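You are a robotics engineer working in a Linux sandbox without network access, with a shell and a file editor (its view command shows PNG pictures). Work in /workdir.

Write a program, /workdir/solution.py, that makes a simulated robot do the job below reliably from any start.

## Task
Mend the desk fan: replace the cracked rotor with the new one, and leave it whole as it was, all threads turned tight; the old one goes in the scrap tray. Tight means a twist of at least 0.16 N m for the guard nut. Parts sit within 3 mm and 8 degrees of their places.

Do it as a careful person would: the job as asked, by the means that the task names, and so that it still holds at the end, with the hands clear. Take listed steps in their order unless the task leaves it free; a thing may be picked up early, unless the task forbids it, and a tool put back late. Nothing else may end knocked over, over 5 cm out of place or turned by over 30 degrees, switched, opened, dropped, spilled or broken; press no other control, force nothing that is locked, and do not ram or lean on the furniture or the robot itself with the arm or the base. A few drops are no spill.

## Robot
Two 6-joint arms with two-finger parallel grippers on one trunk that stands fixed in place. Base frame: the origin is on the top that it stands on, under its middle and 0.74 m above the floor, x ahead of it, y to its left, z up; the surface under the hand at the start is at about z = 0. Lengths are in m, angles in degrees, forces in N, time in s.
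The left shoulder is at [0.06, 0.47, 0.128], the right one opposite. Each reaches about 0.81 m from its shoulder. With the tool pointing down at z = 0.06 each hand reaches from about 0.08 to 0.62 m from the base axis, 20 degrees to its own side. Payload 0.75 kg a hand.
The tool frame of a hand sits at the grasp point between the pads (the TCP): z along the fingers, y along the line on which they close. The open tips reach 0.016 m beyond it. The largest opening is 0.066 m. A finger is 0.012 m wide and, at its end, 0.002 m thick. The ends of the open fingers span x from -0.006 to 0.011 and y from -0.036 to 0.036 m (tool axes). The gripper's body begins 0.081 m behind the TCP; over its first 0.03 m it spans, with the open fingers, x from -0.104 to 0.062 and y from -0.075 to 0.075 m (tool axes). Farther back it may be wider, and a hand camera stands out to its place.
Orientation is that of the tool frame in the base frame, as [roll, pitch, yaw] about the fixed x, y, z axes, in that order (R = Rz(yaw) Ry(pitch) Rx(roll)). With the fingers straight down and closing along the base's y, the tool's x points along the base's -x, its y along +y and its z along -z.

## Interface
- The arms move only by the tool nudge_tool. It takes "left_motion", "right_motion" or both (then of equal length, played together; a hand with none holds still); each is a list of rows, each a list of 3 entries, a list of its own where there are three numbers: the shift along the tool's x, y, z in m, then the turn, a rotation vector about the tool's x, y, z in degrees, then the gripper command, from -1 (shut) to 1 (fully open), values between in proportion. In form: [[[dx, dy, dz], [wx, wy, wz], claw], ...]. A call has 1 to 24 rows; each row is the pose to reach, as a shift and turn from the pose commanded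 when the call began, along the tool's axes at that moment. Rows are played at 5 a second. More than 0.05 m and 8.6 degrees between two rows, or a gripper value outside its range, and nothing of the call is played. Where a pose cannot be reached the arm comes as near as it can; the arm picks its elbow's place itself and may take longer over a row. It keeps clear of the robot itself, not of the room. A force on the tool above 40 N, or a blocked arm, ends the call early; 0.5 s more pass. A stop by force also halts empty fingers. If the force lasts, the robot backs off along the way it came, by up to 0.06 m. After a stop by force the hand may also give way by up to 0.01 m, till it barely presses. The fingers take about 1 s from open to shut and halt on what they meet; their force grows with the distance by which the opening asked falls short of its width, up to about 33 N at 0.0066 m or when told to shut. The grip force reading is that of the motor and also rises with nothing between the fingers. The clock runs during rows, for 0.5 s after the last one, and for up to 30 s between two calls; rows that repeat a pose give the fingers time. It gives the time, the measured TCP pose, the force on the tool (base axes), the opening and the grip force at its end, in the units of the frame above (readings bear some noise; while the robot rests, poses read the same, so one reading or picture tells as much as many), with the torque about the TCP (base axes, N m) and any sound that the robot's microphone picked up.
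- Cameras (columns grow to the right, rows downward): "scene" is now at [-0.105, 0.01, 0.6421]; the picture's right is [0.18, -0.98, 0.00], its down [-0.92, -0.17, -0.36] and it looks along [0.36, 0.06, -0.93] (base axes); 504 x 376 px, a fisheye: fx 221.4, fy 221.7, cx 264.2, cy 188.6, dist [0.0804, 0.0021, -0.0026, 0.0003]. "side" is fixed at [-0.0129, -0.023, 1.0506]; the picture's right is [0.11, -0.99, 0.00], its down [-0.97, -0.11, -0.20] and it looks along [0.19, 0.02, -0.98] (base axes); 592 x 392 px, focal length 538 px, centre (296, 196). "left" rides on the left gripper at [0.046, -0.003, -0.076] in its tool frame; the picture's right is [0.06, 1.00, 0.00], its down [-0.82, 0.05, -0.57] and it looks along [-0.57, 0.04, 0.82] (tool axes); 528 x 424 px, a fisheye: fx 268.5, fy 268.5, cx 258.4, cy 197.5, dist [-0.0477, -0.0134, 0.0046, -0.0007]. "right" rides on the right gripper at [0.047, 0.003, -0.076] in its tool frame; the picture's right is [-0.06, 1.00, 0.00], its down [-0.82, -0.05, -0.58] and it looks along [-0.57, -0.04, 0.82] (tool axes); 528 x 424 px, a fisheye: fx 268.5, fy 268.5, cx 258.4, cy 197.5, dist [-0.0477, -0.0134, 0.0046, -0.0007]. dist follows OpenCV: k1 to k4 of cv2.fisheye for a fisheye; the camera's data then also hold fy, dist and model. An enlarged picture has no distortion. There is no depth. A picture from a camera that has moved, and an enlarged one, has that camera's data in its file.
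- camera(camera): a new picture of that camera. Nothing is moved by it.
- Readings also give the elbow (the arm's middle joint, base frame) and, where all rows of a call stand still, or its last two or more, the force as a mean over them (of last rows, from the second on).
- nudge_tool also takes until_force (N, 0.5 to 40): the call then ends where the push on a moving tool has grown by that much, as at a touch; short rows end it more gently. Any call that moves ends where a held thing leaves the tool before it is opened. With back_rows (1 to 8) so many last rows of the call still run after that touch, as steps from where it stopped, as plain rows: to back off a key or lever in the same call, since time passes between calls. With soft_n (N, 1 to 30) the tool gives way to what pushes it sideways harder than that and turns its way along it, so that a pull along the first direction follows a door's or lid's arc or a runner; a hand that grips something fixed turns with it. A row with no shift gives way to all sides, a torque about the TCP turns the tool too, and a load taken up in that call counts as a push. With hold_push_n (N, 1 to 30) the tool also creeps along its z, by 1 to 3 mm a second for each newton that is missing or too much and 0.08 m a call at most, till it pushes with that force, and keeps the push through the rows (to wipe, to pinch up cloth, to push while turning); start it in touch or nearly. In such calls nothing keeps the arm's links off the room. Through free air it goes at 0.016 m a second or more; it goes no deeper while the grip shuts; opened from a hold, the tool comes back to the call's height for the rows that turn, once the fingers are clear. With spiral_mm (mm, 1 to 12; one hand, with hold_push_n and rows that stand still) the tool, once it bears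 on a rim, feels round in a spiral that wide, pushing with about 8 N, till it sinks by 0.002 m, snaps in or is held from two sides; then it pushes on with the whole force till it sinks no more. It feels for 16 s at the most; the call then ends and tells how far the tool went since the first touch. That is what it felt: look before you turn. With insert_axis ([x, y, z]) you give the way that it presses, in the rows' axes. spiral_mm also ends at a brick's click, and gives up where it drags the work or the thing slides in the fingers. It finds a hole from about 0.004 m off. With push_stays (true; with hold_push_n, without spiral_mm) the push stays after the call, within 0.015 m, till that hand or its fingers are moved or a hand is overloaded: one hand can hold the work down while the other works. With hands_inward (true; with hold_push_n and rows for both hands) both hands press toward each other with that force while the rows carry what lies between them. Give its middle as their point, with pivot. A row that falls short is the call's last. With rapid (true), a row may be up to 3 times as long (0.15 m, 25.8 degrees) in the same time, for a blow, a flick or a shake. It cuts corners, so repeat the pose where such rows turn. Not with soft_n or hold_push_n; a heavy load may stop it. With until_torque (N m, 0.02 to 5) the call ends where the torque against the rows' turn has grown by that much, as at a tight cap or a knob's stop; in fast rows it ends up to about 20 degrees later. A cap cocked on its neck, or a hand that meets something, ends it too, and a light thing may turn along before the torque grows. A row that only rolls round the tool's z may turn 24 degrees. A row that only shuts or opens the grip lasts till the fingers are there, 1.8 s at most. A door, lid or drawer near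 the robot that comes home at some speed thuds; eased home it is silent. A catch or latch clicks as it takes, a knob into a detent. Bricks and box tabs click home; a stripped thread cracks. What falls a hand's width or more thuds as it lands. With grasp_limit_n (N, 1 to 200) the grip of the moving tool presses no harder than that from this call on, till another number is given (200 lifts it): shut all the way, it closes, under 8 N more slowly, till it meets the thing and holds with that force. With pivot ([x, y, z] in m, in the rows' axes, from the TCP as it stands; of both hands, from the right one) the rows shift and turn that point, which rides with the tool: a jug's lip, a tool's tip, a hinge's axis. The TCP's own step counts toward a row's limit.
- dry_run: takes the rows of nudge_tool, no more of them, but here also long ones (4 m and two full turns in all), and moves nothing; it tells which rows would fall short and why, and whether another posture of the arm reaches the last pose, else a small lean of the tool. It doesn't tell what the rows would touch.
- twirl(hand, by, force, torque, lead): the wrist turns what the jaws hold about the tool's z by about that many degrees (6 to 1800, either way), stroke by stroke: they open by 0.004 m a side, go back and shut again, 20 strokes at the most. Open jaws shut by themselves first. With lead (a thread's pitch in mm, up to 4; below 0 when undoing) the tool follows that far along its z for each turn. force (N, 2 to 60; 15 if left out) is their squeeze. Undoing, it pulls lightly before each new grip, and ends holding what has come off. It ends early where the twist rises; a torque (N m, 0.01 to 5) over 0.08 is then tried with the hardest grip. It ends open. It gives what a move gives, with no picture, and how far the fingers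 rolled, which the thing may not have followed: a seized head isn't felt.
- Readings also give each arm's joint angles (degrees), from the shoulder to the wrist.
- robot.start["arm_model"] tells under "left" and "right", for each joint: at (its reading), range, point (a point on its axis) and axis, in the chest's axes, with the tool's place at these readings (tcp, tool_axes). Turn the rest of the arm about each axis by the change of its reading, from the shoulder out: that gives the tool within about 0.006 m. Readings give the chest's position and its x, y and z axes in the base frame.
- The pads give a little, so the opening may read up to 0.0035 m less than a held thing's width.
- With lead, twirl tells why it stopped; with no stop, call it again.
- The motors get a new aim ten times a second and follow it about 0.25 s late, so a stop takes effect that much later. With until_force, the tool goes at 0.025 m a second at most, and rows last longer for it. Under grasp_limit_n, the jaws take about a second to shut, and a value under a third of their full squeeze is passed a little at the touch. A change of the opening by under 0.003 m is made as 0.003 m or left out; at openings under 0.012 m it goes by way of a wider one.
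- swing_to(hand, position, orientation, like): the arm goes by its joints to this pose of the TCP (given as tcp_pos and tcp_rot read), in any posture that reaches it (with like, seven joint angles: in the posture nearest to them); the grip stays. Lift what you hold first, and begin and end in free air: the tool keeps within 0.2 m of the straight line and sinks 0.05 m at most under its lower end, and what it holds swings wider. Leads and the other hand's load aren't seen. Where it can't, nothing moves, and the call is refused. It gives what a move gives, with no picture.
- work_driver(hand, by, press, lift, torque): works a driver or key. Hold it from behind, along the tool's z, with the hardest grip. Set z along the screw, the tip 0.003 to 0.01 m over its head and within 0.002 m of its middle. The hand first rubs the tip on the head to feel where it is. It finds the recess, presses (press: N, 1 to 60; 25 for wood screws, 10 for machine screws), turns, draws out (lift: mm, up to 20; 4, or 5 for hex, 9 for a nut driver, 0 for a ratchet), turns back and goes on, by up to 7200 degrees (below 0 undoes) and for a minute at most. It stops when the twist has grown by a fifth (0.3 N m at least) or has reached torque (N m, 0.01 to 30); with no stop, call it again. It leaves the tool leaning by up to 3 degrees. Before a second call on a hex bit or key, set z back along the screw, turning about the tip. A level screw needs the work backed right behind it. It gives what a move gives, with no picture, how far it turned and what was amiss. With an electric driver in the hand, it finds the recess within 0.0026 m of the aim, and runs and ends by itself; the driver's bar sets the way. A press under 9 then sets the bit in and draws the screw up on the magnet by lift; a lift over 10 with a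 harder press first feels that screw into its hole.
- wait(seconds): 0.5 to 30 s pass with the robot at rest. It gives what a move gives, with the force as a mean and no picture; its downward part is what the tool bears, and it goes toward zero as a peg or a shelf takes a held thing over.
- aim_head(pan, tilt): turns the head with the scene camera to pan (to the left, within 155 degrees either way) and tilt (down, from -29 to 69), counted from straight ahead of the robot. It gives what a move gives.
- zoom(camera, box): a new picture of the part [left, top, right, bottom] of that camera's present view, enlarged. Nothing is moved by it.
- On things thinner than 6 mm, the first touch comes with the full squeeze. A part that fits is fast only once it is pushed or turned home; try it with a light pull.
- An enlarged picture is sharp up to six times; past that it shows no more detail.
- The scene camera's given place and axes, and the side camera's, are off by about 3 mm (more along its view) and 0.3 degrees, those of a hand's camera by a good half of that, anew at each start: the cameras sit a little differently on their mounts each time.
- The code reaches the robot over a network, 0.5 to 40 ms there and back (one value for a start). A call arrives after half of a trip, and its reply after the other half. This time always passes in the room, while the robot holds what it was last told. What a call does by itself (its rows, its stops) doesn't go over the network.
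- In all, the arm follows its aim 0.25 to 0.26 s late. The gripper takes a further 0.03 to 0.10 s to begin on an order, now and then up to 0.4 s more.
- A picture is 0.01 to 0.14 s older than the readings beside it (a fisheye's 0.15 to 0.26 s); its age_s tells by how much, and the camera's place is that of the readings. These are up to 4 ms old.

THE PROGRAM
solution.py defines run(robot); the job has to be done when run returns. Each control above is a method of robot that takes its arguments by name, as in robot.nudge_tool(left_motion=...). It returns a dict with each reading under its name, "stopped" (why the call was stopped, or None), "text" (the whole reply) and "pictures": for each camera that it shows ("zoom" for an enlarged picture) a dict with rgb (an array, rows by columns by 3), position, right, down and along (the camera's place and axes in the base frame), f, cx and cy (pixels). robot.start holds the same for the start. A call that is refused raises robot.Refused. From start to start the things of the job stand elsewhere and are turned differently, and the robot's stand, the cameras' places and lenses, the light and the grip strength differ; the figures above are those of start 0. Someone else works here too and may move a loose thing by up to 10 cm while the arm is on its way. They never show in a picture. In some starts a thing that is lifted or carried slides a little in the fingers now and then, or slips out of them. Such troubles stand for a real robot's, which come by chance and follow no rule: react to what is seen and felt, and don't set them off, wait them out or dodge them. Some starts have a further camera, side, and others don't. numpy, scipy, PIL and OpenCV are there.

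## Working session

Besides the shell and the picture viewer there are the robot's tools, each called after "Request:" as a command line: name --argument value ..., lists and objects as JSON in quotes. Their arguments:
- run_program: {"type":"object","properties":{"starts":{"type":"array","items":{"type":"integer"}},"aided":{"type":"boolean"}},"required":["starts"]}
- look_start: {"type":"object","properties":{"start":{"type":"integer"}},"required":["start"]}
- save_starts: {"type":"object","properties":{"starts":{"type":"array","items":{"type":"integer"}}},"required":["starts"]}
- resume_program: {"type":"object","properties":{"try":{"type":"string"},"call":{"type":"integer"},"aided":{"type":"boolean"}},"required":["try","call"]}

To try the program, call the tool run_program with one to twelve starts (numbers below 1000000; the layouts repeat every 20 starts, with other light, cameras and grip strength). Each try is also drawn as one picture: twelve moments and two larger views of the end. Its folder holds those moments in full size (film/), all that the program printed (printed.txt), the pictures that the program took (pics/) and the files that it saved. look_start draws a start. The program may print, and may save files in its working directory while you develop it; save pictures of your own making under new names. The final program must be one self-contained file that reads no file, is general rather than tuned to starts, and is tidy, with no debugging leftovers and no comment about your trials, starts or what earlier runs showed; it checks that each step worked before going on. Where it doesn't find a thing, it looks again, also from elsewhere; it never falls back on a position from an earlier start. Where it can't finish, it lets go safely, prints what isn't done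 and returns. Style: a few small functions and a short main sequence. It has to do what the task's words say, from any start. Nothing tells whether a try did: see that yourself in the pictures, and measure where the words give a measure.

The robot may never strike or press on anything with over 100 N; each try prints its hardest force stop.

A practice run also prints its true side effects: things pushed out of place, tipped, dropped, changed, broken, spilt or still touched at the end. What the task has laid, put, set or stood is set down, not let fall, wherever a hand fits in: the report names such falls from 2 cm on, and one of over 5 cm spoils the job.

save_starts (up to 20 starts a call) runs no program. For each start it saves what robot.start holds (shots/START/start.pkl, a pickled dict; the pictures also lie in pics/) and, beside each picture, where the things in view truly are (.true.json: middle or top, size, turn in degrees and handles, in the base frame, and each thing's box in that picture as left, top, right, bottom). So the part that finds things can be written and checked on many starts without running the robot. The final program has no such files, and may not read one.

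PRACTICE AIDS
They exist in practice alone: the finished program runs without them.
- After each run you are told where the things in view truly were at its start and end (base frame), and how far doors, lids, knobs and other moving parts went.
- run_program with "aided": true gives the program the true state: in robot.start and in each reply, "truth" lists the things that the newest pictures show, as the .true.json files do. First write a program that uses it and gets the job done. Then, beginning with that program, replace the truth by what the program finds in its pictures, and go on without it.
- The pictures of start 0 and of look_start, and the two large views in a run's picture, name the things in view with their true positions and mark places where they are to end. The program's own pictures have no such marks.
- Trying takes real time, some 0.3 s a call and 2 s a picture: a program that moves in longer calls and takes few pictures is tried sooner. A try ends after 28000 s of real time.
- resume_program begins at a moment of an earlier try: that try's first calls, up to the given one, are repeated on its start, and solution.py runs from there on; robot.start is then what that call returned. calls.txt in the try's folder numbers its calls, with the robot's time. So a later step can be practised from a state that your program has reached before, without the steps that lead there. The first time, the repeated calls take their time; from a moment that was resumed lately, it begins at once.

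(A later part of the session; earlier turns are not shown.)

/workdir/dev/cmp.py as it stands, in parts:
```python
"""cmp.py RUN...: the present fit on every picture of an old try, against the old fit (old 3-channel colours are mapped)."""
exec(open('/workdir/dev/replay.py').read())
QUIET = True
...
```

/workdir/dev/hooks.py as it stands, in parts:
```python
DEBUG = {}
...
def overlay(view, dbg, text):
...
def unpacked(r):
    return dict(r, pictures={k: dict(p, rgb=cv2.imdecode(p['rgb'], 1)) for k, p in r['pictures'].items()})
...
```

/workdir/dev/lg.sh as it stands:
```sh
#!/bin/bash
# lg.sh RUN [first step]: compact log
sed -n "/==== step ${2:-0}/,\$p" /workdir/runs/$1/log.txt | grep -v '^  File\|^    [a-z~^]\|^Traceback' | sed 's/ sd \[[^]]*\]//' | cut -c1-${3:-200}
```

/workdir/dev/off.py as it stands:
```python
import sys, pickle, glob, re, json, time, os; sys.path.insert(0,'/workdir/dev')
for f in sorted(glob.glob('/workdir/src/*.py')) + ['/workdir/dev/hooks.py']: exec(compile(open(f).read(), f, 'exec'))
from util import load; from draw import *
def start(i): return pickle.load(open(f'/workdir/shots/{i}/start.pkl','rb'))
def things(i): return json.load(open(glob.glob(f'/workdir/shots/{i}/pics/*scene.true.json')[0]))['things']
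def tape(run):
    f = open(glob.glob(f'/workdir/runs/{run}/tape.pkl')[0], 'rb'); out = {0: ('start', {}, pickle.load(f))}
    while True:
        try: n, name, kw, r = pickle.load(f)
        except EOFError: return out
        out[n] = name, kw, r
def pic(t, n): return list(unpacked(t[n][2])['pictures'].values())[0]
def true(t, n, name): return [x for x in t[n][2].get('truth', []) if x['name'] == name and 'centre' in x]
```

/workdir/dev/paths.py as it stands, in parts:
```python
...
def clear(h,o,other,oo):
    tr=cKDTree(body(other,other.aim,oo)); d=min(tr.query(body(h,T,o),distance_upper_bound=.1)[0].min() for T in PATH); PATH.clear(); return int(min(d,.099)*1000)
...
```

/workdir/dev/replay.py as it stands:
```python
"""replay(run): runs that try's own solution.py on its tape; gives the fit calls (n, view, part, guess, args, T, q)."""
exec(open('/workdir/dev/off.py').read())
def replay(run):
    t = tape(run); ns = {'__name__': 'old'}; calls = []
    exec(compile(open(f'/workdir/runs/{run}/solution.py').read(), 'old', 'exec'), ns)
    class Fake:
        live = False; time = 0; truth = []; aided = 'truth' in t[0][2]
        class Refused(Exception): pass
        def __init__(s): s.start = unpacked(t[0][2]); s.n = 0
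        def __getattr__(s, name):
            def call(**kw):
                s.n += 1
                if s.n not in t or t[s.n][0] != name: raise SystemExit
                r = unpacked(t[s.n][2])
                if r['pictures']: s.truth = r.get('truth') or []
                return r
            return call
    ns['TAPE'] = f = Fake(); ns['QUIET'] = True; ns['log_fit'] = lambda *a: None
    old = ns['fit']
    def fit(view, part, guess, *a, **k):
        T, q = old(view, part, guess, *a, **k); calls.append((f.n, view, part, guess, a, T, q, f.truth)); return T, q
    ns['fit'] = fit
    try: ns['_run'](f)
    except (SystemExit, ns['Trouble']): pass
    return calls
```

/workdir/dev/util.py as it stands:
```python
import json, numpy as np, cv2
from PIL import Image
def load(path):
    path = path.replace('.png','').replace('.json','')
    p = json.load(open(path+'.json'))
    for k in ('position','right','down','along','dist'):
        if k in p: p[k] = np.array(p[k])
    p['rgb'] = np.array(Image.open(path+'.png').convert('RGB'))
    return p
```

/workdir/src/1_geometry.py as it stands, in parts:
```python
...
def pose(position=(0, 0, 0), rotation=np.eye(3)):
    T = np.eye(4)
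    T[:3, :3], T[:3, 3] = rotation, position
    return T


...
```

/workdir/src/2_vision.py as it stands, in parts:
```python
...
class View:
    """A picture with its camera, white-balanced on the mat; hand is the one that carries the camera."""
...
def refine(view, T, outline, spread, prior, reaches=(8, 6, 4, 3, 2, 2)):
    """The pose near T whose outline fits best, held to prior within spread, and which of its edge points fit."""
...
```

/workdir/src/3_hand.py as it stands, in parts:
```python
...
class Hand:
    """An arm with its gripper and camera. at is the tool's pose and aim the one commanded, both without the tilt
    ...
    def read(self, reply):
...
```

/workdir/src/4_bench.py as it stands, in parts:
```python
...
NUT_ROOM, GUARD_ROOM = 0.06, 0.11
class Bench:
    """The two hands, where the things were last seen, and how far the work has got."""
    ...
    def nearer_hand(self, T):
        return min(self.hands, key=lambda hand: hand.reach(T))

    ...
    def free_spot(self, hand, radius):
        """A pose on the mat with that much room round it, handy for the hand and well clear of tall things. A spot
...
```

```bash
cd /workdir; cat > dev/e_spot.py <<'EOF'
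exec(open('/workdir/dev/off.py').read())
QUIET = True
class H:
    def __init__(s, y): s.shoulder = np.array([.06, y, .128])
    reach = Hand.reach
runs = {}
for d in sorted(glob.glob('/workdir/runs/04[0158]*') + glob.glob('/workdir/runs/05*')): runs[int(d.split('start')[1]) % 20] = d.split('/')[-1]
for i in sorted(runs):
    f = open(f'/workdir/runs/{runs[i]}/tape.pkl', 'rb'); pickle.load(f)
    while True:
        n, name, kw, r = pickle.load(f)
        if name == 'camera' and kw['camera'] == 'scene': break
    view = View(unpacked(r)['pictures']['scene']); fan = [t for t in r['truth'] if t['name'] == 'desk fan' and 'centre' in t][0]
    out = []
    for GUARD_ROOM in (.11, .125, .135):
        b = Bench.__new__(Bench); b.hands = b.left, b.right = H(.47), H(-.47); b.fan = pose(fan['centre']); b.scene = lambda: view
        got = []; log = lambda *a: got.append(a)
        b.free_spot(b.nearer_hand(b.fan), GUARD_ROOM); s = [' '.join(g[1:]) for g in got if 'spot' in g[0]][0]
        out.append(s)
        if GUARD_ROOM == .125:
            for h in b.hands:
                b.free_spot(h, NUT_ROOM); out.append('   N' + ' '.join(got[-1][1:]))
    print(i, *out, sep=' | ')
EOF
python3 dev/e_spot.py | sed 's/ 0\.0\]/]/g; s/margin //g; s/\.0 / /g; s/\.0\]/]/g'
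```

```text
0 | [309 -248] 0.011 | [318 -260] 0.010 |    N[9 187] 0.007 |    N[27 -185] 0.007 | [330 -263] 0.010
1 | [120 148] 0.011 | [69 175] 0.004 |    N[468 388] 0.011 |    N[123 -149] 0.011 | [543 406] 0.012
2 | [72 -176] 0.010 | [72 -176] 0.010 |    N[156 106] 0.007 |    N[303 -308] 0.010 | [78 -182] 0.008
3 | [336 -314] 0.010 | [351 -320] 0.010 |    N[9 187] 0.007 |    N[27 -185] 0.007 | [360 -323] 0.011
4 | [138 -134] 0.010 | [138 -134] 0.008 |    N[369 184] 0.010 |    N[339 -368] 0.010 | [144 -128] 0.001
5 | [159 -107] 0.011 | [162 -116] 0.011 |    N[69 178] 0.011 |    N[6 -188] 0.006 | [168 -125] 0.010
6 | [87 -170] 0.010 | [87 -173] 0.012 |    N[75 175] 0.010 |    N[447 -323] 0.010 | [96 -182] 0.010
7 | [117 -152] 0.011 | [120 -155] 0.010 |    N[138 136] 0.011 |    N[348 -506] 0.010 | [111 -173] 0.011
8 | [36 184] 0.007 | [48 184] 0.006 |    N[465 376] 0.011 |    N[66 -179] 0.011 | [60 187] 0.001
9 | [126 -143] 0.011 | [111 -155] 0.010 |    N[135 133] 0.008 |    N[411 -260] 0.010 | [90 -182] 0.010
10 | [84 172] 0.010 | [66 181] 0.009 |    N[351 496] 0.011 |    N[168 -92] 0.011 | [60 187] 0.003
11 | [78 -176] 0.012 | [78 -176] 0.011 |    N[9 187] 0.007 |    N[243 -239] 0.011 | [87 -182] 0.009
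12 | [93 -170] 0.010 | [93 -173] 0.011 |    N[48 181] 0.007 |    N[393 -359] 0.010 | [102 -182] 0.010
13 | [327 -314] 0.010 | [336 -335] 0.011 |    N[123 145] 0.010 |    N[27 -185] 0.007 | [342 -341] 0.010
14 | [159 109] 0.010 | [132 142] 0.010 |    N[351 445] 0.012 |    N[168 -89] 0.010 | [117 166] 0.010
15 | [87 -170] 0.011 | [69 -173] 0.005 |    N[9 187] 0.007 |    N[342 -314] 0.010 | [384 -416] 0.010
16 | [135 136] 0.010 | [138 145] 0.011 |    N[348 517] 0.011 |    N[168 -89] 0.010 | [117 175] 0.012
17 | [117 -152] 0.011 | [69 -179] 0.010 |    N[372 268] 0.011 |    N[339 -365] 0.011 | [60 -185] 0.005
18 | [99 -164] 0.010 | [99 -164] 0.010 |    N[351 325] 0.010 |    N[339 -386] 0.011 | [105 -173] 0.011
19 | [351 -476] 0.011 | [351 -491] 0.012 |    N[120 148] 0.011 |    N[9 -188] 0.007 | [351 -500] 0.012
```

```bash
cd /workdir; grep -H "behind standing" runs/*/log.txt | sed 's/runs.//; s/.log.txt:/ /' | awk '{printf "%s:%s %s/%s  ", $1, $2, $6, $8; if (NR%6==0) print ""}'; echo; grep -B3 -A6 "behind standing" runs/050_start16/log.txt | cut -c1-230 | head -50
```

```text
044_start10:76 0.54/0.84  044_start10:113 0.83/0.44  044_start10:209 0.63/0.77  044_start10:243 0.94/0.51  044_start4:76 0.48/0.38  044_start7:72 0.46/0.85  
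044_start7:106 0.84/0.40  044_start7:203 0.49/0.87  044_start7:238 0.85/0.52  044_start9:70 0.60/0.78  044_start9:108 0.69/0.52  044_start9:200 0.38/0.89  
044_start9:235 0.89/0.51  045_start10:75 0.81/0.69  045_start10:171 0.93/0.64  045_start11:68 0.76/0.52  045_start11:167 0.85/0.50  045_start12:69 0.83/0.55  
045_start12:169 0.83/0.43  045_start13:70 0.84/0.68  045_start13:164 0.87/0.71  045_start14:70 0.89/0.67  045_start14:164 0.88/0.73  045_start3:70 0.86/0.74  
045_start3:161 0.93/0.62  045_start4:73 0.70/0.55  045_start4:171 0.93/0.52  045_start9:69 0.69/0.58  045_start9:162 0.87/0.53  048_start10:81 0.61/0.46  
048_start10:181 0.12/0.24  048_start15:76 0.61/0.51  048_start15:199 0.68/0.44  048_start16:101 0.55/0.55  048_start16:293 0.72/0.36  048_start17:77 0.55/0.40  
048_start17:174 0.11/0.19  048_start18:79 0.74/0.44  048_start18:175 0.69/0.49  048_start5:79 0.62/0.50  048_start5:176 0.78/0.39  050_start10:94 0.57/0.45  
050_start10:203 0.70/0.46  050_start14:107 0.72/0.50  050_start14:217 0.66/0.48  050_start15:111 0.55/0.40  050_start15:213 0.76/0.41  050_start16:111 0.54/0.57  
050_start16:150 0.60/0.50  050_start16:257 0.79/0.43  050_start17:85 0.48/0.33  050_start17:190 0.73/0.40  050_start5:111 0.70/0.46  050_start5:220 0.69/0.49  

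 108  179   stroke -333 j7 -166.4 twist -0.03 [380.6 -46.8 128.7] 0.0243 [-1.8 -2.7 -2.1]
 111  181   fit fan r q 0.54 n 102 d [0.4 0.4 -0.6 0.5 0.4 6.1] sd [0.8 0.7 2.5 0.7 0.8 0.4] at [381.0 -46.4 99.3] y-64 t0.7 TRUE [341.0 35.0 53.0] y-65.0 t0
 111  181   fit fan r q 0.57 n 95 d [2.0 -0.4 0.2 4.3 -2.4 6.4] sd [1.2 0.7 2.1 0.7 0.7 0.5] at [382.9 -49.2 128.6] y-64 t8.8 TRUE [341.0 35.0 53.0] y-65.0 t0
 111  181   behind standing 0.54 hanging 0.57
 112  181     true [('k fan', [0.341, 0.035, 0.053], -65.0, 0), ('d nut', [0.38, -0.046, 0.143], 87.0, 3)]
 113  185 TROUBLE taking the right nut off the nut is still on its thread
 130  206   fit fan S q 0.90 n 320 d [8.2 -8.1 3.9 0.3 -0.1 5.4] sd [0.4 0.1 0.5 0.1 0.1 0.1] at [341.2 39.5 102.9] y-65 t0.3 TRUE [341.0 35.0 53.0] y-65.0 t0
 132  209   free ahead 0.519
 132  209   spot [135.0 136.0 0.0] margin 0.012
 132  209   spot [162.0 -101.0 0.0] margin 0.011
--
 147  232   stroke -180 j7 -164.7 twist -0.03 [381.4 -46.8 129.6] 0.0242 [-5.1 -7.5 -4.4]
 150  234   fit fan r q 0.60 n 120 d [-0.3 -1.6 -0.1 -0.2 0.2 0.3] sd [0.5 0.3 2.1 0.6 0.6 0.2] at [381.1 -48.4 99.2] y-64 t0.2 TRUE [341.0 35.0 53.0] y-65.0 t0
 150  234   fit fan r q 0.50 n 113 d [0.8 -1.6 1.5 2.1 -0.8 0.4] sd [1.1 0.6 1.8 0.7 0.7 0.5] at [382.0 -49.7 131.1] y-64 t10.3 TRUE [341.0 35.0 53.0] y-65.0 t0
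 150  234   behind standing 0.60 hanging 0.50
 151  234     true [('k fan', [0.341, 0.035, 0.053], -65.0, 0), ('d nut', [0.38, -0.046, 0.147], -101.0, 3)]
 154  243   fit nut r q 1.00 n 25 d [0.1 -0.4 1.7 0.0 -0.0 -0.0] sd [0.2 0.3 0.5 0.1 0.1 0.1] at [162.1 -102.2 47.3] y75 t0.4 TRUE [161.0 -101.0 55.0] y115.0 t0
 155  245   settle 1 [-1.2 -0.0 -3.9 -0.3 0.4 0.2] bias [-0.3 1.1 1.6 0.2 -0.0 0.1]
 156  246     sink [5.3] [163.0 -101.6 43.4] [ 0.1 -3.2  2.3]
 157  247     sink [3.6] [162.7 -102.7 39.8] [ 0.2 -3.6  3.7]
 158  248     sink [4.8] [161.8 -103.9 35.0] [ 0.9 -5.7  1.8]
--
 254  393   stroke -333 j7 -165.8 twist -0.03 [311.7 117.8 129.1] 0.0242 [-3.7  5.4 -4.8]
 257  395   fit fan l q 0.79 n 111 d [-5.3 -2.8 -0.0 0.2 -0.2 1.4] sd [1.6 0.9 2.4 1.6 1.3 1.2] at [306.4 115.0 99.4] y-65 t0.1 TRUE [343.0 35.0 53.0] y-68.0 t0
 257  395   fit fan l q 0.43 n 130 d [5.2 -2.5 -12.5 2.2 2.3 -4.9] sd [0.6 0.4 1.7 1.6 1.1 0.6] at [317.6 115.5 115.4] y-72 t13.6 TRUE [343.0 35.0 53.0] y-68.0 t0
 257  395   behind standing 0.79 hanging 0.43
 258  395     true [('k fan', [0.343, 0.035, 0.053], -68.0, 0), ('d nut', [0.309, 0.119, 0.143], 100.0, 3)]
 261  405   fit nut l q 1.00 n 24 d [-0.1 -1.3 -0.2 -0.0 -0.0 0.0] sd [0.2 0.3 0.6 0.1 0.1 0.1] at [1.0 195.2 46.8] y-103 t0.1 TRUE [-3.0 194.0 53.0] y-114.0 t0
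 262  407   settle 1 [-0.8 0.3 -2.1 0.3 0.1 -0.1] bias [0.6 0.0 0.3 0.0 -0.0 0.1]
 263  408     sink [5.1] [0.6 198.8 43.6] [1.2 3.9 2.3]
 264  409     sink [3.0] [1.5 199.7 40.6] [ 0.1 -0.6  6.3]
 265  410     sink [4.7] [1.8 201.0 35.9] [-0.2  2.5  3.3]
```

```bash
cd /workdir; cat > dev/e_hang.py <<'EOF'
exec(open('/workdir/dev/replay.py').read())
QUIET = True
ims = []
for run, ns in (('050_start16', [111]), ('050_start17', [85]), ('050_start15', [111])):
    for n, view, part, guess, a, T, q, truth in replay(run):
        if n in ns:
            DEBUG.clear(); refine(view, T, part.edges, [.001] * 3 + [.1] * 3, T, (2,))
            ims.append(overlay(view, DEBUG, '%s %.2f' % (run, q)))
im = np.vstack([np.hstack(ims[i:i + 2]) for i in (0, 2)])
cv2.imwrite('/workdir/tmp_hang.png', cv2.resize(im, None, fx=.8, fy=.8, interpolation=cv2.INTER_AREA)[..., ::-1])
EOF
time python3 dev/e_hang.py
```

```text
Trouble in taking the right nut off: the nut is still on its thread
Trouble in doing up the left nut: the nut is not where it was
The fan is mended.
Trouble in doing up the right nut: stopped in row 13 (right hand): the force on the tool passed its limit at 40 N (the readings are from after the stop); the commanded pose is now the measured one
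Trouble in doing up the left nut: the nut does not go on
The fan is mended.
The fan is mended.
real	2m21.965s
user	2m20.948s
sys	0m5.950s
```

View /workdir/tmp_hang.png

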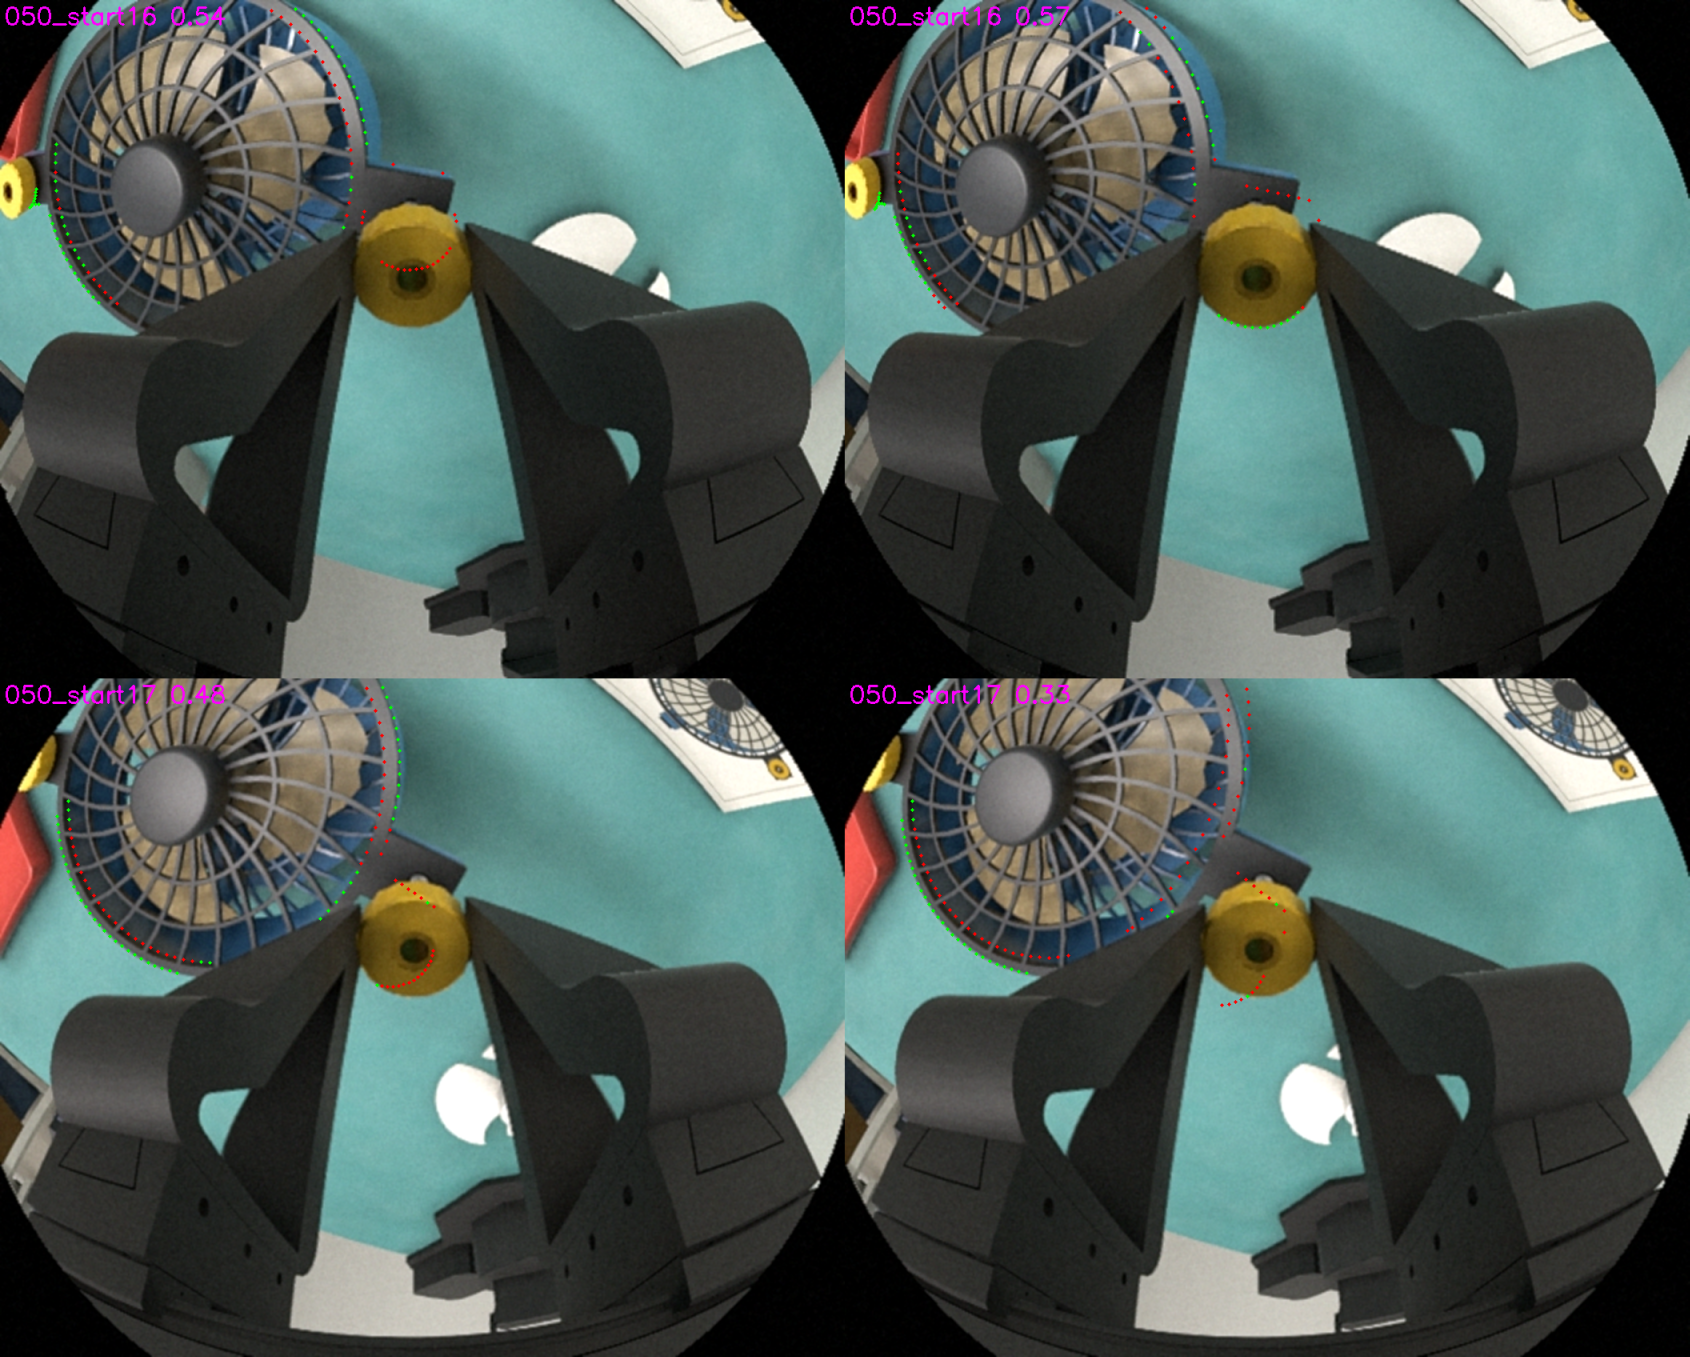

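```bash
cd /workdir; dev/lg.sh 050_start17 6 200 | grep -v "sink\|fit .* S " | head -150
```

```text
 438  617 ==== step 6 doing up the right nut
 451  632   fit nut r q 0.96 n 48 d [4.7 1.1 -2.2 -0.0 -0.0 0.0] at [334.9 -369.5 -2.2] y-70 t0.0 TRUE [333.0 -369.0 8.0] y-128.0 t0
 453  637   settle 2 [-0.4 0.2 -0.7 -0.2 0.0 0.1] bias [0.6 0.2 0.7 -0.0 -0.1 -0.1]
 454  637   fit nut r q 1.00 n 48 d [-1.0 0.3 1.7 0.0 0.0 -0.0] at [333.9 -369.2 -0.5] y-70 t0.0 TRUE [333.0 -369.0 8.0] y-128.0 t0
 455  639   settle 1 [-0.1 0.4 -0.6 0.1 0.1 0.1] bias [0.5 0.5 0.2 -0.0 -0.0 -0.0]
 459  643   fit nut r q 1.00 n 29 d [0.3 -0.5 -0.6 0.0 0.0 0.0] at [342.3 -367.3 21.3] y-70 t4.2 TRUE [341.0 -368.0 29.0] y-128.0 t4
 462  650   fit nut r q 1.00 n 29 d [0.0 0.0 -0.3 0.0 0.0 -0.0] at [343.2 -127.8 154.4] y-82 t1.5 TRUE [343.0 -130.0 162.0] y-139.0 t2
 462  650   fit fan r q 0.78 n 139 d [-0.0 6.4 -2.5 0.4 -0.4 2.3] at [342.9 -121.1 96.5] y-80 t0.6 TRUE [330.0 -35.0 53.0] y-82.0 t0
 462  650   tilt right [-1.6 -0.9 0.0]
 464  655   settle 2 [-0.2 -0.2 1.3 0.1 0.0 -0.1] bias [0.2 0.6 2.9 0.2 -0.1 -0.0]
 465  655   fit nut r q 1.00 n 29 d [0.1 -0.0 -0.2 0.0 0.0 -0.0] at [342.7 -121.9 131.1] y-80 t0.1 TRUE [342.0 -125.0 139.0] y-137.0 t0
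 465  655   fit fan r q 0.76 n 92 d [0.6 0.7 1.7 0.1 -0.1 0.2] at [342.9 -121.0 98.2] y-80 t0.1 TRUE [330.0 -35.0 53.0] y-82.0 t0
 466  657   settle 1 [0.7 -0.8 -0.6 -0.1 -0.1 -0.0] bias [0.6 0.1 2.5 0.2 -0.2 -0.0]
 467  657   fit nut r q 1.00 n 29 d [-0.0 -0.1 0.1 0.0 0.0 0.0] at [342.2 -120.6 120.0] y-80 t0.3 TRUE [342.0 -124.0 128.0] y-136.0 t1
 467  657   fit fan r q 0.74 n 73 d [-0.3 0.1 0.2 -0.1 0.1 0.1] at [342.6 -120.8 98.4] y-80 t0.0 TRUE [330.0 -35.0 53.0] y-82.0 t0
 469  662   settle 1 [-0.3 0.4 -1.1 -0.1 0.2 -0.2] bias [0.4 0.3 1.7 0.1 -0.0 -0.2]
 470  662   fit nut r q 1.00 n 29 d [0.1 -0.1 -0.1 -0.0 -0.0 -0.0] at [344.2 -120.8 113.2] y127 t0.2 TRUE [342.0 -126.0 121.0] y70.0 t1
 470  662   fit fan r q 0.79 n 67 d [1.1 2.2 0.1 0.0 -0.0 -0.5] at [343.7 -118.7 98.5] y-80 t0.1 TRUE [330.0 -35.0 53.0] y-82.0 t0
 473  668   settle 3 [0.0 -0.4 -1.4 -0.1 0.1 -0.0] bias [1.1 1.5 3.3 0.4 -0.3 -0.2]
 477  671   fit nut r q 0.96 n 27 d [-1.4 -1.1 -1.2 0.0 -0.0 0.0] at [343.9 -119.3 103.4] y127 t0.5 TRUE [342.0 -124.0 113.0] y81.0 t6
 477  671   fit fan r q 0.74 n 53 d [0.9 0.9 0.1 0.1 0.0 0.4] at [344.6 -117.8 98.6] y-80 t0.1 TRUE [330.0 -35.0 53.0] y-82.0 t0
 477  671   misfit [-0.8 1.4 -1.2] [-6.4 -8.4  7.7]
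 478  671     true [('k fan', [0.33, -0.035, 0.053], -82.0, 0), ('d nut', [0.342, -0.124, 0.113], 81.0, 6)]
 479  674   settle 1 [0.2 0.1 0.8 0.2 -0.1 0.3] bias [1.2 1.6 3.9 0.5 -0.3 0.0]
 480  674   fit nut r q 0.96 n 27 d [-0.1 -0.1 -0.1 0.0 -0.0 -0.0] at [345.5 -117.2 111.5] y127 t0.2 TRUE [344.0 -122.0 121.0] y81.0 t6
 480  674   fit fan r q 0.80 n 66 d [0.2 -0.0 -0.1 0.0 -0.0 -0.0] at [344.8 -117.8 98.5] y-80 t0.1 TRUE [330.0 -35.0 53.0] y-82.0 t0
 482  678   settle 2 [0.2 -0.2 1.3 0.0 -0.1 -0.1] bias [1.1 0.4 3.1 0.3 -0.2 -0.2]
 485  680   fit nut r q 0.96 n 27 d [-0.0 0.0 0.0 0.0 -0.0 -0.0] at [345.5 -117.2 104.0] y127 t0.6 TRUE [344.0 -122.0 113.0] y82.0 t5
 485  680   fit fan r q 0.72 n 54 d [-0.0 -0.1 0.1 0.0 -0.0 0.1] at [344.7 -117.9 98.6] y-80 t0.2 TRUE [330.0 -35.0 53.0] y-82.0 t0
 485  680   misfit [0.1 -1.0 -0.5] [-2.  -1.   8.1]
 486  680     true [('k fan', [0.33, -0.035, 0.053], -82.0, 0), ('d nut', [0.344, -0.122, 0.113], 82.0, 5)]
 488  684   !! nudge_tool ['stopped in row 13 (right hand): the force on the tool passed its limit at 40 N (the readings are from after the stop); the commanded pose is now the measured one']
 488  684 TROUBLE doing up the right nut stopped in row 13 (right hand): the force on the tool passed its limit at 40 N (the readings are from after the stop); the commanded pose is now the measured o
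 507  710   fit fan r q 0.79 n 178 d [-0.2 5.0 -1.1 -0.3 0.2 2.0] at [344.4 -121.3 97.9] y-79 t0.3 TRUE [331.0 -35.0 53.0] y-81.0 t0
 507  710   tilt right [-1.6 -0.5 0.0]
 508  713   settle 1 [-1.5 0.6 -1.5 -0.0 -0.1 0.2] bias [0.1 0.8 2.1 0.3 -0.3 -0.0]
 509  713   fit fan r q 0.74 n 133 d [-0.3 0.5 1.7 0.1 0.2 0.0] at [344.3 -120.4 99.6] y-79 t0.2 TRUE [331.0 -35.0 53.0] y-81.0 t0
 510  715   settle 1 [-0.4 0.5 1.1 0.1 0.0 0.0] bias [-0.2 1.1 2.8 0.4 -0.2 -0.0]
 515  721   fit nut r q 1.00 n 42 d [2.3 1.9 1.6 0.0 0.0 -0.0] at [346.8 -118.7 104.9] y11 t0.0 TRUE [344.0 -124.0 112.0] y-27.0 t0
 517  725   settle 2 [0.3 0.3 1.7 0.2 -0.2 -0.2] bias [0.9 2.4 5.3 0.6 -0.5 -0.1]
 519  732   stroke 280 j7 139.8 twist 0.07 [346.1 -119.0 124.9] 0.0246 [-1.3 -3.5  0.8]
 524  738   fit nut r q 0.98 n 44 d [2.7 0.5 2.3 0.0 0.0 -0.0] at [349.0 -118.6 104.2] y11 t0.0 TRUE [346.0 -123.0 112.0] y51.0 t0
 527  744   settle 3 [-0.5 0.3 -0.7 0.1 -0.0 -0.0] bias [1.0 1.0 2.9 0.4 -0.3 -0.1]
 529  751   stroke 280 j7 140.0 twist 0.05 [347.9 -118.0 126.4] 0.0241 [-1.6 -1.4  3.8]
 534  757   fit nut r q 0.93 n 44 d [2.0 -0.6 -0.2 0.0 0.0 0.0] at [350.1 -118.4 103.4] y11 t0.0 TRUE [347.0 -124.0 111.0] y132.0 t0
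 535  759   settle 1 [-0.1 -0.6 -0.4 -0.3 0.0 -0.2] bias [1.0 0.6 2.7 0.2 -0.3 -0.2]
 537  766   stroke 280 j7 139.5 twist 0.06 [348.5 -119.0 123.9] 0.0248 [0.9 0.8 5.1]
 542  772   fit nut r q 0.98 n 44 d [2.8 0.6 3.5 0.0 0.0 -0.0] at [351.0 -118.7 102.9] y11 t0.0 TRUE [348.0 -124.0 110.0] y-146.0 t0
 543  774   settle 1 [0.3 0.2 1.3 0.3 0.0 0.1] bias [1.2 0.7 3.5 0.4 -0.3 -0.2]
 545  781   stroke 280 j7 140.1 twist 0.04 [349.1 -118.6 123.1] 0.0248 [-4.5 -6.3 -0.1]
 550  787   fit nut r q 0.98 n 45 d [1.6 0.7 2.5 0.0 0.0 -0.0] at [350.5 -118.4 101.9] y11 t0.0 TRUE [348.0 -124.0 109.0] y-66.0 t0
 551  790   settle 1 [-0.9 0.2 -0.1 -0.1 -0.1 0.0] bias [0.6 0.9 3.5 0.3 -0.3 -0.2]
 553  796   stroke 280 j7 140.3 twist 0.03 [350.3 -118.3 123.8] 0.0241 [ 0.  -2.   3.5]
 558  802   fit nut r q 0.96 n 45 d [2.8 0.4 0.1 0.0 0.0 -0.0] at [353.2 -118.0 101.3] y11 t0.0 TRUE [350.0 -123.0 109.0] y14.0 t0
 560  806   settle 2 [0.4 0.4 0.6 0.2 -0.0 0.1] bias [1.7 1.5 5.4 0.6 -0.5 -0.0]
 562  814   stroke 280 j7 139.7 twist 0.08 [351.5 -117.8 122.2] 0.0243 [-4.5 -3.8  0.1]
 567  820   fit nut r q 0.98 n 44 d [2.2 -1.1 0.5 0.0 0.0 -0.0] at [354.0 -118.8 100.2] y11 t0.0 TRUE [351.0 -124.0 108.0] y98.0 t0
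 569  824   settle 2 [-0.7 -0.4 -1.4 -0.2 0.0 -0.0] bias [0.8 0.5 2.0 0.2 -0.2 -0.2]
 571  831   stroke 280 j7 139.6 twist -0.01 [353.0 -118.4 121.8] 0.0248 [-1.9 -2.4  2.1]
 576  837   fit nut r q 0.91 n 47 d [2.5 -0.8 1.9 0.0 -0.0 -0.0] at [355.3 -119.1 99.6] y11 t0.0 TRUE [352.0 -124.0 107.0] y178.0 t0
 577  839   settle 1 [-0.3 0.4 0.8 0.1 -0.1 -0.0] bias [0.6 0.8 2.5 0.3 -0.2 -0.2]
 579  845   !! nudge_tool ['stopped in row 21 (right hand): the torque grew by the amount asked; the commanded pose is now the measured one']
 579  845   stroke 280 j7 91.2 twist -0.33 [354.1 -118.9 119.6] 0.0241 [5.5 6.4 4.7]
 580  846   tighten 91.0 twist 0.12 0.0241
 581  846   tighten 92.0 twist 0.34 0.0241
 581  846   undone -338.8999999999999
 587  852     true [('k fan', [0.336, -0.036, 0.053], -78.0, 0), ('d nut', [0.355, -0.124, 0.106], -57.0, 0)]
 587  852 ==== step 7 doing up the left nut
 600  869   fit nut l q 1.00 n 48 d [3.5 2.4 -1.8 0.0 -0.0 -0.0] at [369.3 262.6 -1.8] y-124 t0.0 TRUE [371.0 265.0 8.0] y-72.0 t0
 601  872   settle 1 [0.3 1.3 0.5 0.1 0.0 0.0] bias [0.3 -0.5 0.7 0.0 0.0 0.3]
 602  872   fit nut l q 1.00 n 47 d [-0.3 1.4 0.8 -0.0 0.0 -0.0] at [369.1 264.1 -1.0] y-124 t0.0 TRUE [371.0 265.0 8.0] y-72.0 t0
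 603  874   settle 1 [0.1 0.0 -0.2 0.1 -0.0 -0.5] bias [0.4 -0.5 0.5 0.1 0.0 -0.1]
 607  878   fit nut l q 1.00 n 27 d [0.7 -0.5 -0.1 0.0 0.0 -0.0] at [375.4 259.4 23.0] y-124 t3.5 TRUE [376.0 261.0 31.0] y-73.0 t3
 610  885   fit nut l q 1.00 n 27 d [0.1 0.0 -0.2 -0.0 0.0 0.0] at [318.3 51.3 163.3] y-78 t0.4 TRUE [320.0 55.0 174.0] y-27.0 t1
 610  885   fit fan l q 0.88 n 175 d [-2.4 -1.3 -6.1 -1.5 0.4 -2.7] at [315.0 48.4 92.9] y-81 t1.5 TRUE [336.0 -36.0 53.0] y-78.0 t0
 610  885   tilt left [0.6 -1.5 0.0]
 611  888   settle 1 [0.8 0.1 1.6 -0.3 -0.2 0.1] bias [1.0 -0.4 1.7 -0.1 -0.1 -0.0]
 612  888   fit nut l q 1.00 n 27 d [-0.1 0.0 -0.1 -0.0 0.0 0.0] at [314.5 51.2 127.2] y-81 t0.4 TRUE [317.0 54.0 138.0] y-30.0 t1
 612  888   fit fan l q 0.72 n 112 d [0.1 -0.6 1.8 0.3 -0.1 -0.0] at [315.7 50.2 94.7] y-81 t0.3 TRUE [336.0 -36.0 53.0] y-78.0 t0
 613  890   settle 1 [-0.6 -0.4 1.9 -0.2 -0.1 0.0] bias [0.5 -0.7 3.0 -0.3 -0.2 0.0]
 614  890   fit nut l q 1.00 n 27 d [-0.0 -0.0 0.0 -0.0 -0.0 -0.0] at [316.3 51.0 113.9] y-81 t0.5 TRUE [318.0 54.0 125.0] y-30.0 t1
 614  890   fit fan l q 0.73 n 73 d [0.2 0.1 0.6 0.2 -0.0 -0.0] at [315.9 50.3 95.2] y-81 t0.5 TRUE [336.0 -36.0 53.0] y-78.0 t0
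 616  894   settle 1 [-0.7 -0.7 0.6 0.1 0.1 0.2] bias [0.1 -1.2 3.4 -0.2 -0.2 0.1]
 617  894   fit nut l q 1.00 n 27 d [0.1 -0.1 0.5 -0.0 -0.0 -0.0] at [316.4 52.5 109.5] y17 t0.5 TRUE [318.0 55.0 120.0] y68.0 t1
 617  894   fit fan l q 0.93 n 86 d [-0.1 0.9 0.1 0.0 -0.0 0.3] at [315.8 51.2 95.3] y-80 t0.5 TRUE [336.0 -36.0 53.0] y-78.0 t0
 618  896   settle 1 [0.0 0.1 0.6 -0.3 -0.1 -0.0] bias [0.1 -1.1 3.9 -0.4 -0.3 0.1]
 621  898   fit nut l q 0.96 n 27 d [0.0 0.0 -0.0 -0.0 -0.0 -0.0] at [315.4 52.8 102.6] y17 t1.1 TRUE [317.0 55.0 113.0] y69.0 t1
 621  898   fit fan l q 0.93 n 80 d [-0.0 -0.2 -0.1 0.0 -0.0 -0.0] at [315.8 51.0 95.3] y-80 t0.5 TRUE [336.0 -36.0 53.0] y-78.0 t0
 621  898   misfit [0.2 1.9 1.4] [-5.6  8.6  5.1]
 622  898     true [('k fan', [0.336, -0.036, 0.053], -78.0, 0), ('d nut', [0.317, 0.055, 0.113], 69.0, 1)]
 623  900   settle 1 [0.5 -0.2 -1.6 0.2 0.1 -0.1] bias [0.5 -1.2 2.8 -0.3 -0.2 0.0]
 624  900   fit nut l q 0.93 n 27 d [-0.0 0.1 -0.1 -0.0 -0.0 -0.0] at [315.1 53.2 110.6] y17 t0.4 TRUE [316.0 55.0 121.0] y69.0 t1
 624  900   fit fan l q 0.94 n 86 d [0.1 0.4 -0.1 0.0 -0.0 -0.0] at [315.9 51.4 95.1] y-80 t0.5 TRUE [336.0 -36.0 53.0] y-78.0 t0
 626  905   settle 2 [0.1 0.4 1.3 -0.1 -0.1 -0.1] bias [0.8 -0.4 4.3 -0.5 -0.4 -0.1]
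 629  907   fit nut l q 0.96 n 27 d [0.0 -0.1 0.1 -0.0 -0.0 -0.0] at [315.8 52.7 102.7] y17 t1.0 TRUE [317.0 55.0 113.0] y68.0 t1
 629  907   fit fan l q 0.92 n 79 d [0.1 -0.5 0.3 -0.0 -0.0 0.0] at [316.0 50.9 95.4] y-80 t0.5 TRUE [336.0 -36.0 53.0] y-78.0 t0
 629  907   misfit [0.3 1.8 1.3] [-7.  10.7  4.9]
 630  907     true [('k fan', [0.336, -0.036, 0.053], -78.0, 0), ('d nut', [0.317, 0.055, 0.113], 68.0, 1)]
 631  909   settle 1 [0.5 -0.7 1.2 -0.1 -0.1 -0.1] bias [1.2 -0.9 5.2 -0.5 -0.4 -0.1]
 632  909   fit nut l q 0.93 n 27 d [-0.1 0.0 -0.1 -0.0 -0.0 -0.0] at [315.0 53.3 108.3] y17 t0.6 TRUE [317.0 56.0 119.0] y68.0 t1
 632  909   fit fan l q 0.93 n 82 d [-0.3 0.1 0.1 0.0 -0.0 -0.0] at [315.7 51.0 95.4] y-80 t0.5 TRUE [336.0 -36.0 53.0] y-78.0 t0
 633  912   settle 1 [-0.4 -0.1 -1.2 0.1 0.1 0.2] bias [0.8 -1.0 4.3 -0.5 -0.3 0.0]
 636  913   fit nut l q 0.96 n 27 d [0.0 -0.1 0.1 -0.0 -0.0 -0.0] at [315.7 52.7 102.9] y17 t1.0 TRUE [317.0 55.0 113.0] y68.0 t1
 636  913   fit fan l q 0.93 n 82 d [-0.2 -0.0 0.1 -0.0 -0.0 0.0] at [315.5 51.0 95.5] y-80 t0.5 TRUE [336.0 -36.0 53.0] y-78.0 t0
 636  913   misfit [0.7 1.7 1.3] [-8.  14.7 -0.1]
 637  913     true [('k fan', [0.336, -0.036, 0.053], -78.0, 0), ('d nut', [0.317, 0.055, 0.113], 68.0, 1)]
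 638  916   settle 1 [-0.5 -0.3 0.2 0.1 0.1 0.2] bias [0.5 -1.2 4.5 -0.4 -0.2 0.2]
 639  916   fit nut l q 0.93 n 27 d [0.0 0.1 -0.1 -0.0 -0.0 -0.0] at [315.4 52.9 109.4] y17 t0.6 TRUE [317.0 55.0 120.0] y68.0 t1
 639  916   fit fan l q 0.93 n 85 d [0.1 -0.1 -0.4 0.1 -0.0 -0.0] at [315.6 50.9 95.2] y-80 t0.5 TRUE [336.0 -36.0 53.0] y-78.0 t0
 640  918   settle 1 [-0.3 -0.3 -0.9 0.1 0.0 -0.3] bias [0.3 -1.4 3.8 -0.4 -0.2 -0.0]
 643  920   fit nut l q 0.96 n 27 d [0.0 -0.1 0.1 -0.0 -0.0 -0.0] at [315.5 52.6 102.7] y18 t1.0 TRUE [317.0 55.0 113.0] y68.0 t1
 643  920   fit fan l q 0.93 n 81 d [0.2 0.1 0.3 -0.0 -0.0 0.0] at [315.8 51.0 95.5] y-80 t0.5 TRUE [336.0 -36.0 53.0] y-78.0 t0
 643  920   misfit [0.3 1.7 1.3] [-3.3  7.   4.6]
 644  920     true [('k fan', [0.336, -0.036, 0.053], -78.0, 0), ('d nut', [0.317, 0.055, 0.113], 68.0, 1)]
 644  920 TROUBLE doing up the left nut the nut does not go on
 653  936   free ahead 0.273
 653  936   spot [132.0 -137.0 0.0] margin 0.010
 653  936   spot [372.0 265.0 0.0] margin 0.011
 655  940   fit nut l q 1.00 n 26 d [0.4 -0.0 -0.6 0.0 0.0 0.0] at [372.2 266.3 44.8] y-124 t0.3 TRUE [373.0 267.0 54.0] y-73.0 t1
 656  942   settle 1 [0.0 0.4 -1.9 0.3 0.1 -0.1] bias [0.4 -1.1 2.5 -0.2 -0.1 -0.1]
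 665  950   down [-2.2 0.3 -2.2 0.3 1.1 0.1] [ 0.8 -0.9 21.1]
 672  957     true [('k fan', [0.336, -0.036, 0.053], -78.0, 0), ('d nut', [0.37, 0.266, 0.008], -73.0, 0)]
 684  971   fit nut l q 1.00 n 48 d [2.7 4.0 -1.1 0.0 -0.0 -0.0] at [368.2 265.2 -1.1] y-125 t0.0 TRUE [370.0 266.0 8.0] y-73.0 t0
 685  974   settle 1 [0.4 0.5 -1.5 0.0 0.1 0.3] bias [0.7 -0.8 1.4 -0.2 -0.1 0.1]
 686  974   fit nut l q 1.00 n 48 d [0.5 0.3 0.5 0.0 -0.0 -0.0] at [368.7 265.5 -0.6] y-125 t0.0 TRUE [370.0 266.0 8.0] y-73.0 t0
 687  976   settle 1 [0.2 0.2 -0.9 0.1 0.0 0.2] bias [0.8 -0.6 0.8 -0.1 -0.0 0.3]
 691  980   fit nut l q 1.00 n 27 d [0.7 -0.3 -0.6 0.0 0.0 -0.0] at [374.5 261.0 22.1] y-125 t3.5 TRUE [376.0 262.0 31.0] y-73.0 t3
 694  987   fit nut l q 1.00 n 27 d [0.0 -0.1 -0.1 -0.0 0.0 0.0] at [318.3 51.4 162.4] y-79 t0.3 TRUE [320.0 55.0 173.0] y-28.0 t1
 694  987   fit fan l q 0.88 n 185 d [-2.1 0.7 -6.7 -0.2 -0.1 -2.8] at [315.6 50.5 92.3] y-81 t0.2 TRUE [336.0 -36.0 53.0] y-78.0 t0
 694  987   tilt left [0.6 -1.7 0.0]
 695  990   settle 1 [-0.9 -0.5 2.0 -0.2 -0.1 -0.4] bias [0.1 -0.9 2.2 -0.3 -0.1 0.0]
 696  990   fit nut l q 1.00 n 27 d [-0.0 -0.0 -0.1 -0.0 0.0 0.0] at [316.4 51.7 126.0] y-81 t0.2 TRUE [318.0 55.0 137.0] y-30.0 t1
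 696  990   fit fan l q 0.72 n 107 d [0.5 -0.2 2.1 0.3 -0.0 -0.0] at [315.9 50.6 94.4] y-81 t0.3 TRUE [336.0 -36.0 53.0] y-78.0 t0
 697  992   settle 1 [-0.5 -0.1 0.6 -0.0 0.0 -0.1] bias [-0.2 -1.0 2.7 -0.3 -0.1 -0.1]
 698  992   fit nut l q 1.00 n 27 d [-0.0 -0.0 0.1 -0.0 0.0 0.0] at [316.3 50.9 114.7] y-81 t0.4 TRUE [318.0 54.0 126.0] y-30.0 t1
 698  992   fit fan l q 0.71 n 79 d [-0.1 -0.1 0.8 0.3 0.1 0.1] at [315.8 50.5 95.2] y-81 t0.7 TRUE [336.0 -36.0 53.0] y-78.0 t0
 700  996   settle 1 [0.3 -0.4 -0.0 0.0 -0.1 0.1] bias [0.0 -1.3 2.6 -0.3 -0.2 -0.0]
 701  996   fit nut l q 0.96 n 27 d [-0.0 -0.1 0.3 -0.0 -0.0 -0.0] at [315.2 52.3 109.6] y17 t0.8 TRUE [317.0 55.0 120.0] y68.0 t1
 701  996   fit fan l q 0.94 n 86 d [-0.0 0.7 0.1 -0.0 -0.0 0.3] at [315.7 51.2 95.4] y-80 t0.7 TRUE [336.0 -36.0 53.0] y-78.0 t0
 702  998   settle 1 [-0.1 0.4 -0.3 -0.0 -0.0 0.0] bias [-0.0 -1.1 2.5 -0.3 -0.2 -0.0]
 705 1000   fit nut l q 1.00 n 27 d [0.1 -0.1 -0.0 -0.0 -0.0 -0.0] at [315.5 52.1 102.0] y17 t1.2 TRUE [317.0 54.0 112.0] y68.0 t0
 705 1000   fit fan l q 0.93 n 81 d [0.1 2.0 0.1 0.0 -0.0 -0.3] at [315.9 53.2 95.5] y-81 t0.7 TRUE [335.0 -34.0 53.0] y-78.0 t0
 705 1000   misfit [-0.6 -0.8 0.5] [ 1.2 -2.1 10.6]
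 706 1000     true [('k fan', [0.335, -0.034, 0.053], -78.0, 0), ('d nut', [0.317, 0.054, 0.112], 68.0, 0)]
 714 1016   fit nut l q 0.98 n 43 d [-0.3 0.9 0.4 0.0 0.0 -0.0] at [315.4 51.5 100.9] y-100 t0.0 TRUE [317.0 54.0 112.0] y95.0 t0
 714 1016   settle 0 [-0.2 0.6 -1.7 -0.9 0.0 -0.2] bias [-0.0 -1.1 2.5 -0.3 -0.2 -0.0]
 716 1023   stroke 280 j7 139.4 twist 0.04 [314.8 51.0 125.5] 0.0241 [ 1.  -3.1  0.3]
 721 1029   fit nut l q 1.00 n 43 d [-0.2 1.2 0.2 -0.0 -0.0 -0.0] at [314.4 52.4 100.8] y-100 t0.0 TRUE [316.0 55.0 111.0] y177.0 t0
 722 1031   settle 1 [0.8 0.6 -0.4 0.1 -0.0 -0.1] bias [0.5 -0.7 2.2 -0.2 -0.2 -0.1]
 724 1040   stroke 280 j7 140.1 twist 0.07 [311.8 53.3 120.9] 0.0248 [ 0.9 -3.  11.9]
```

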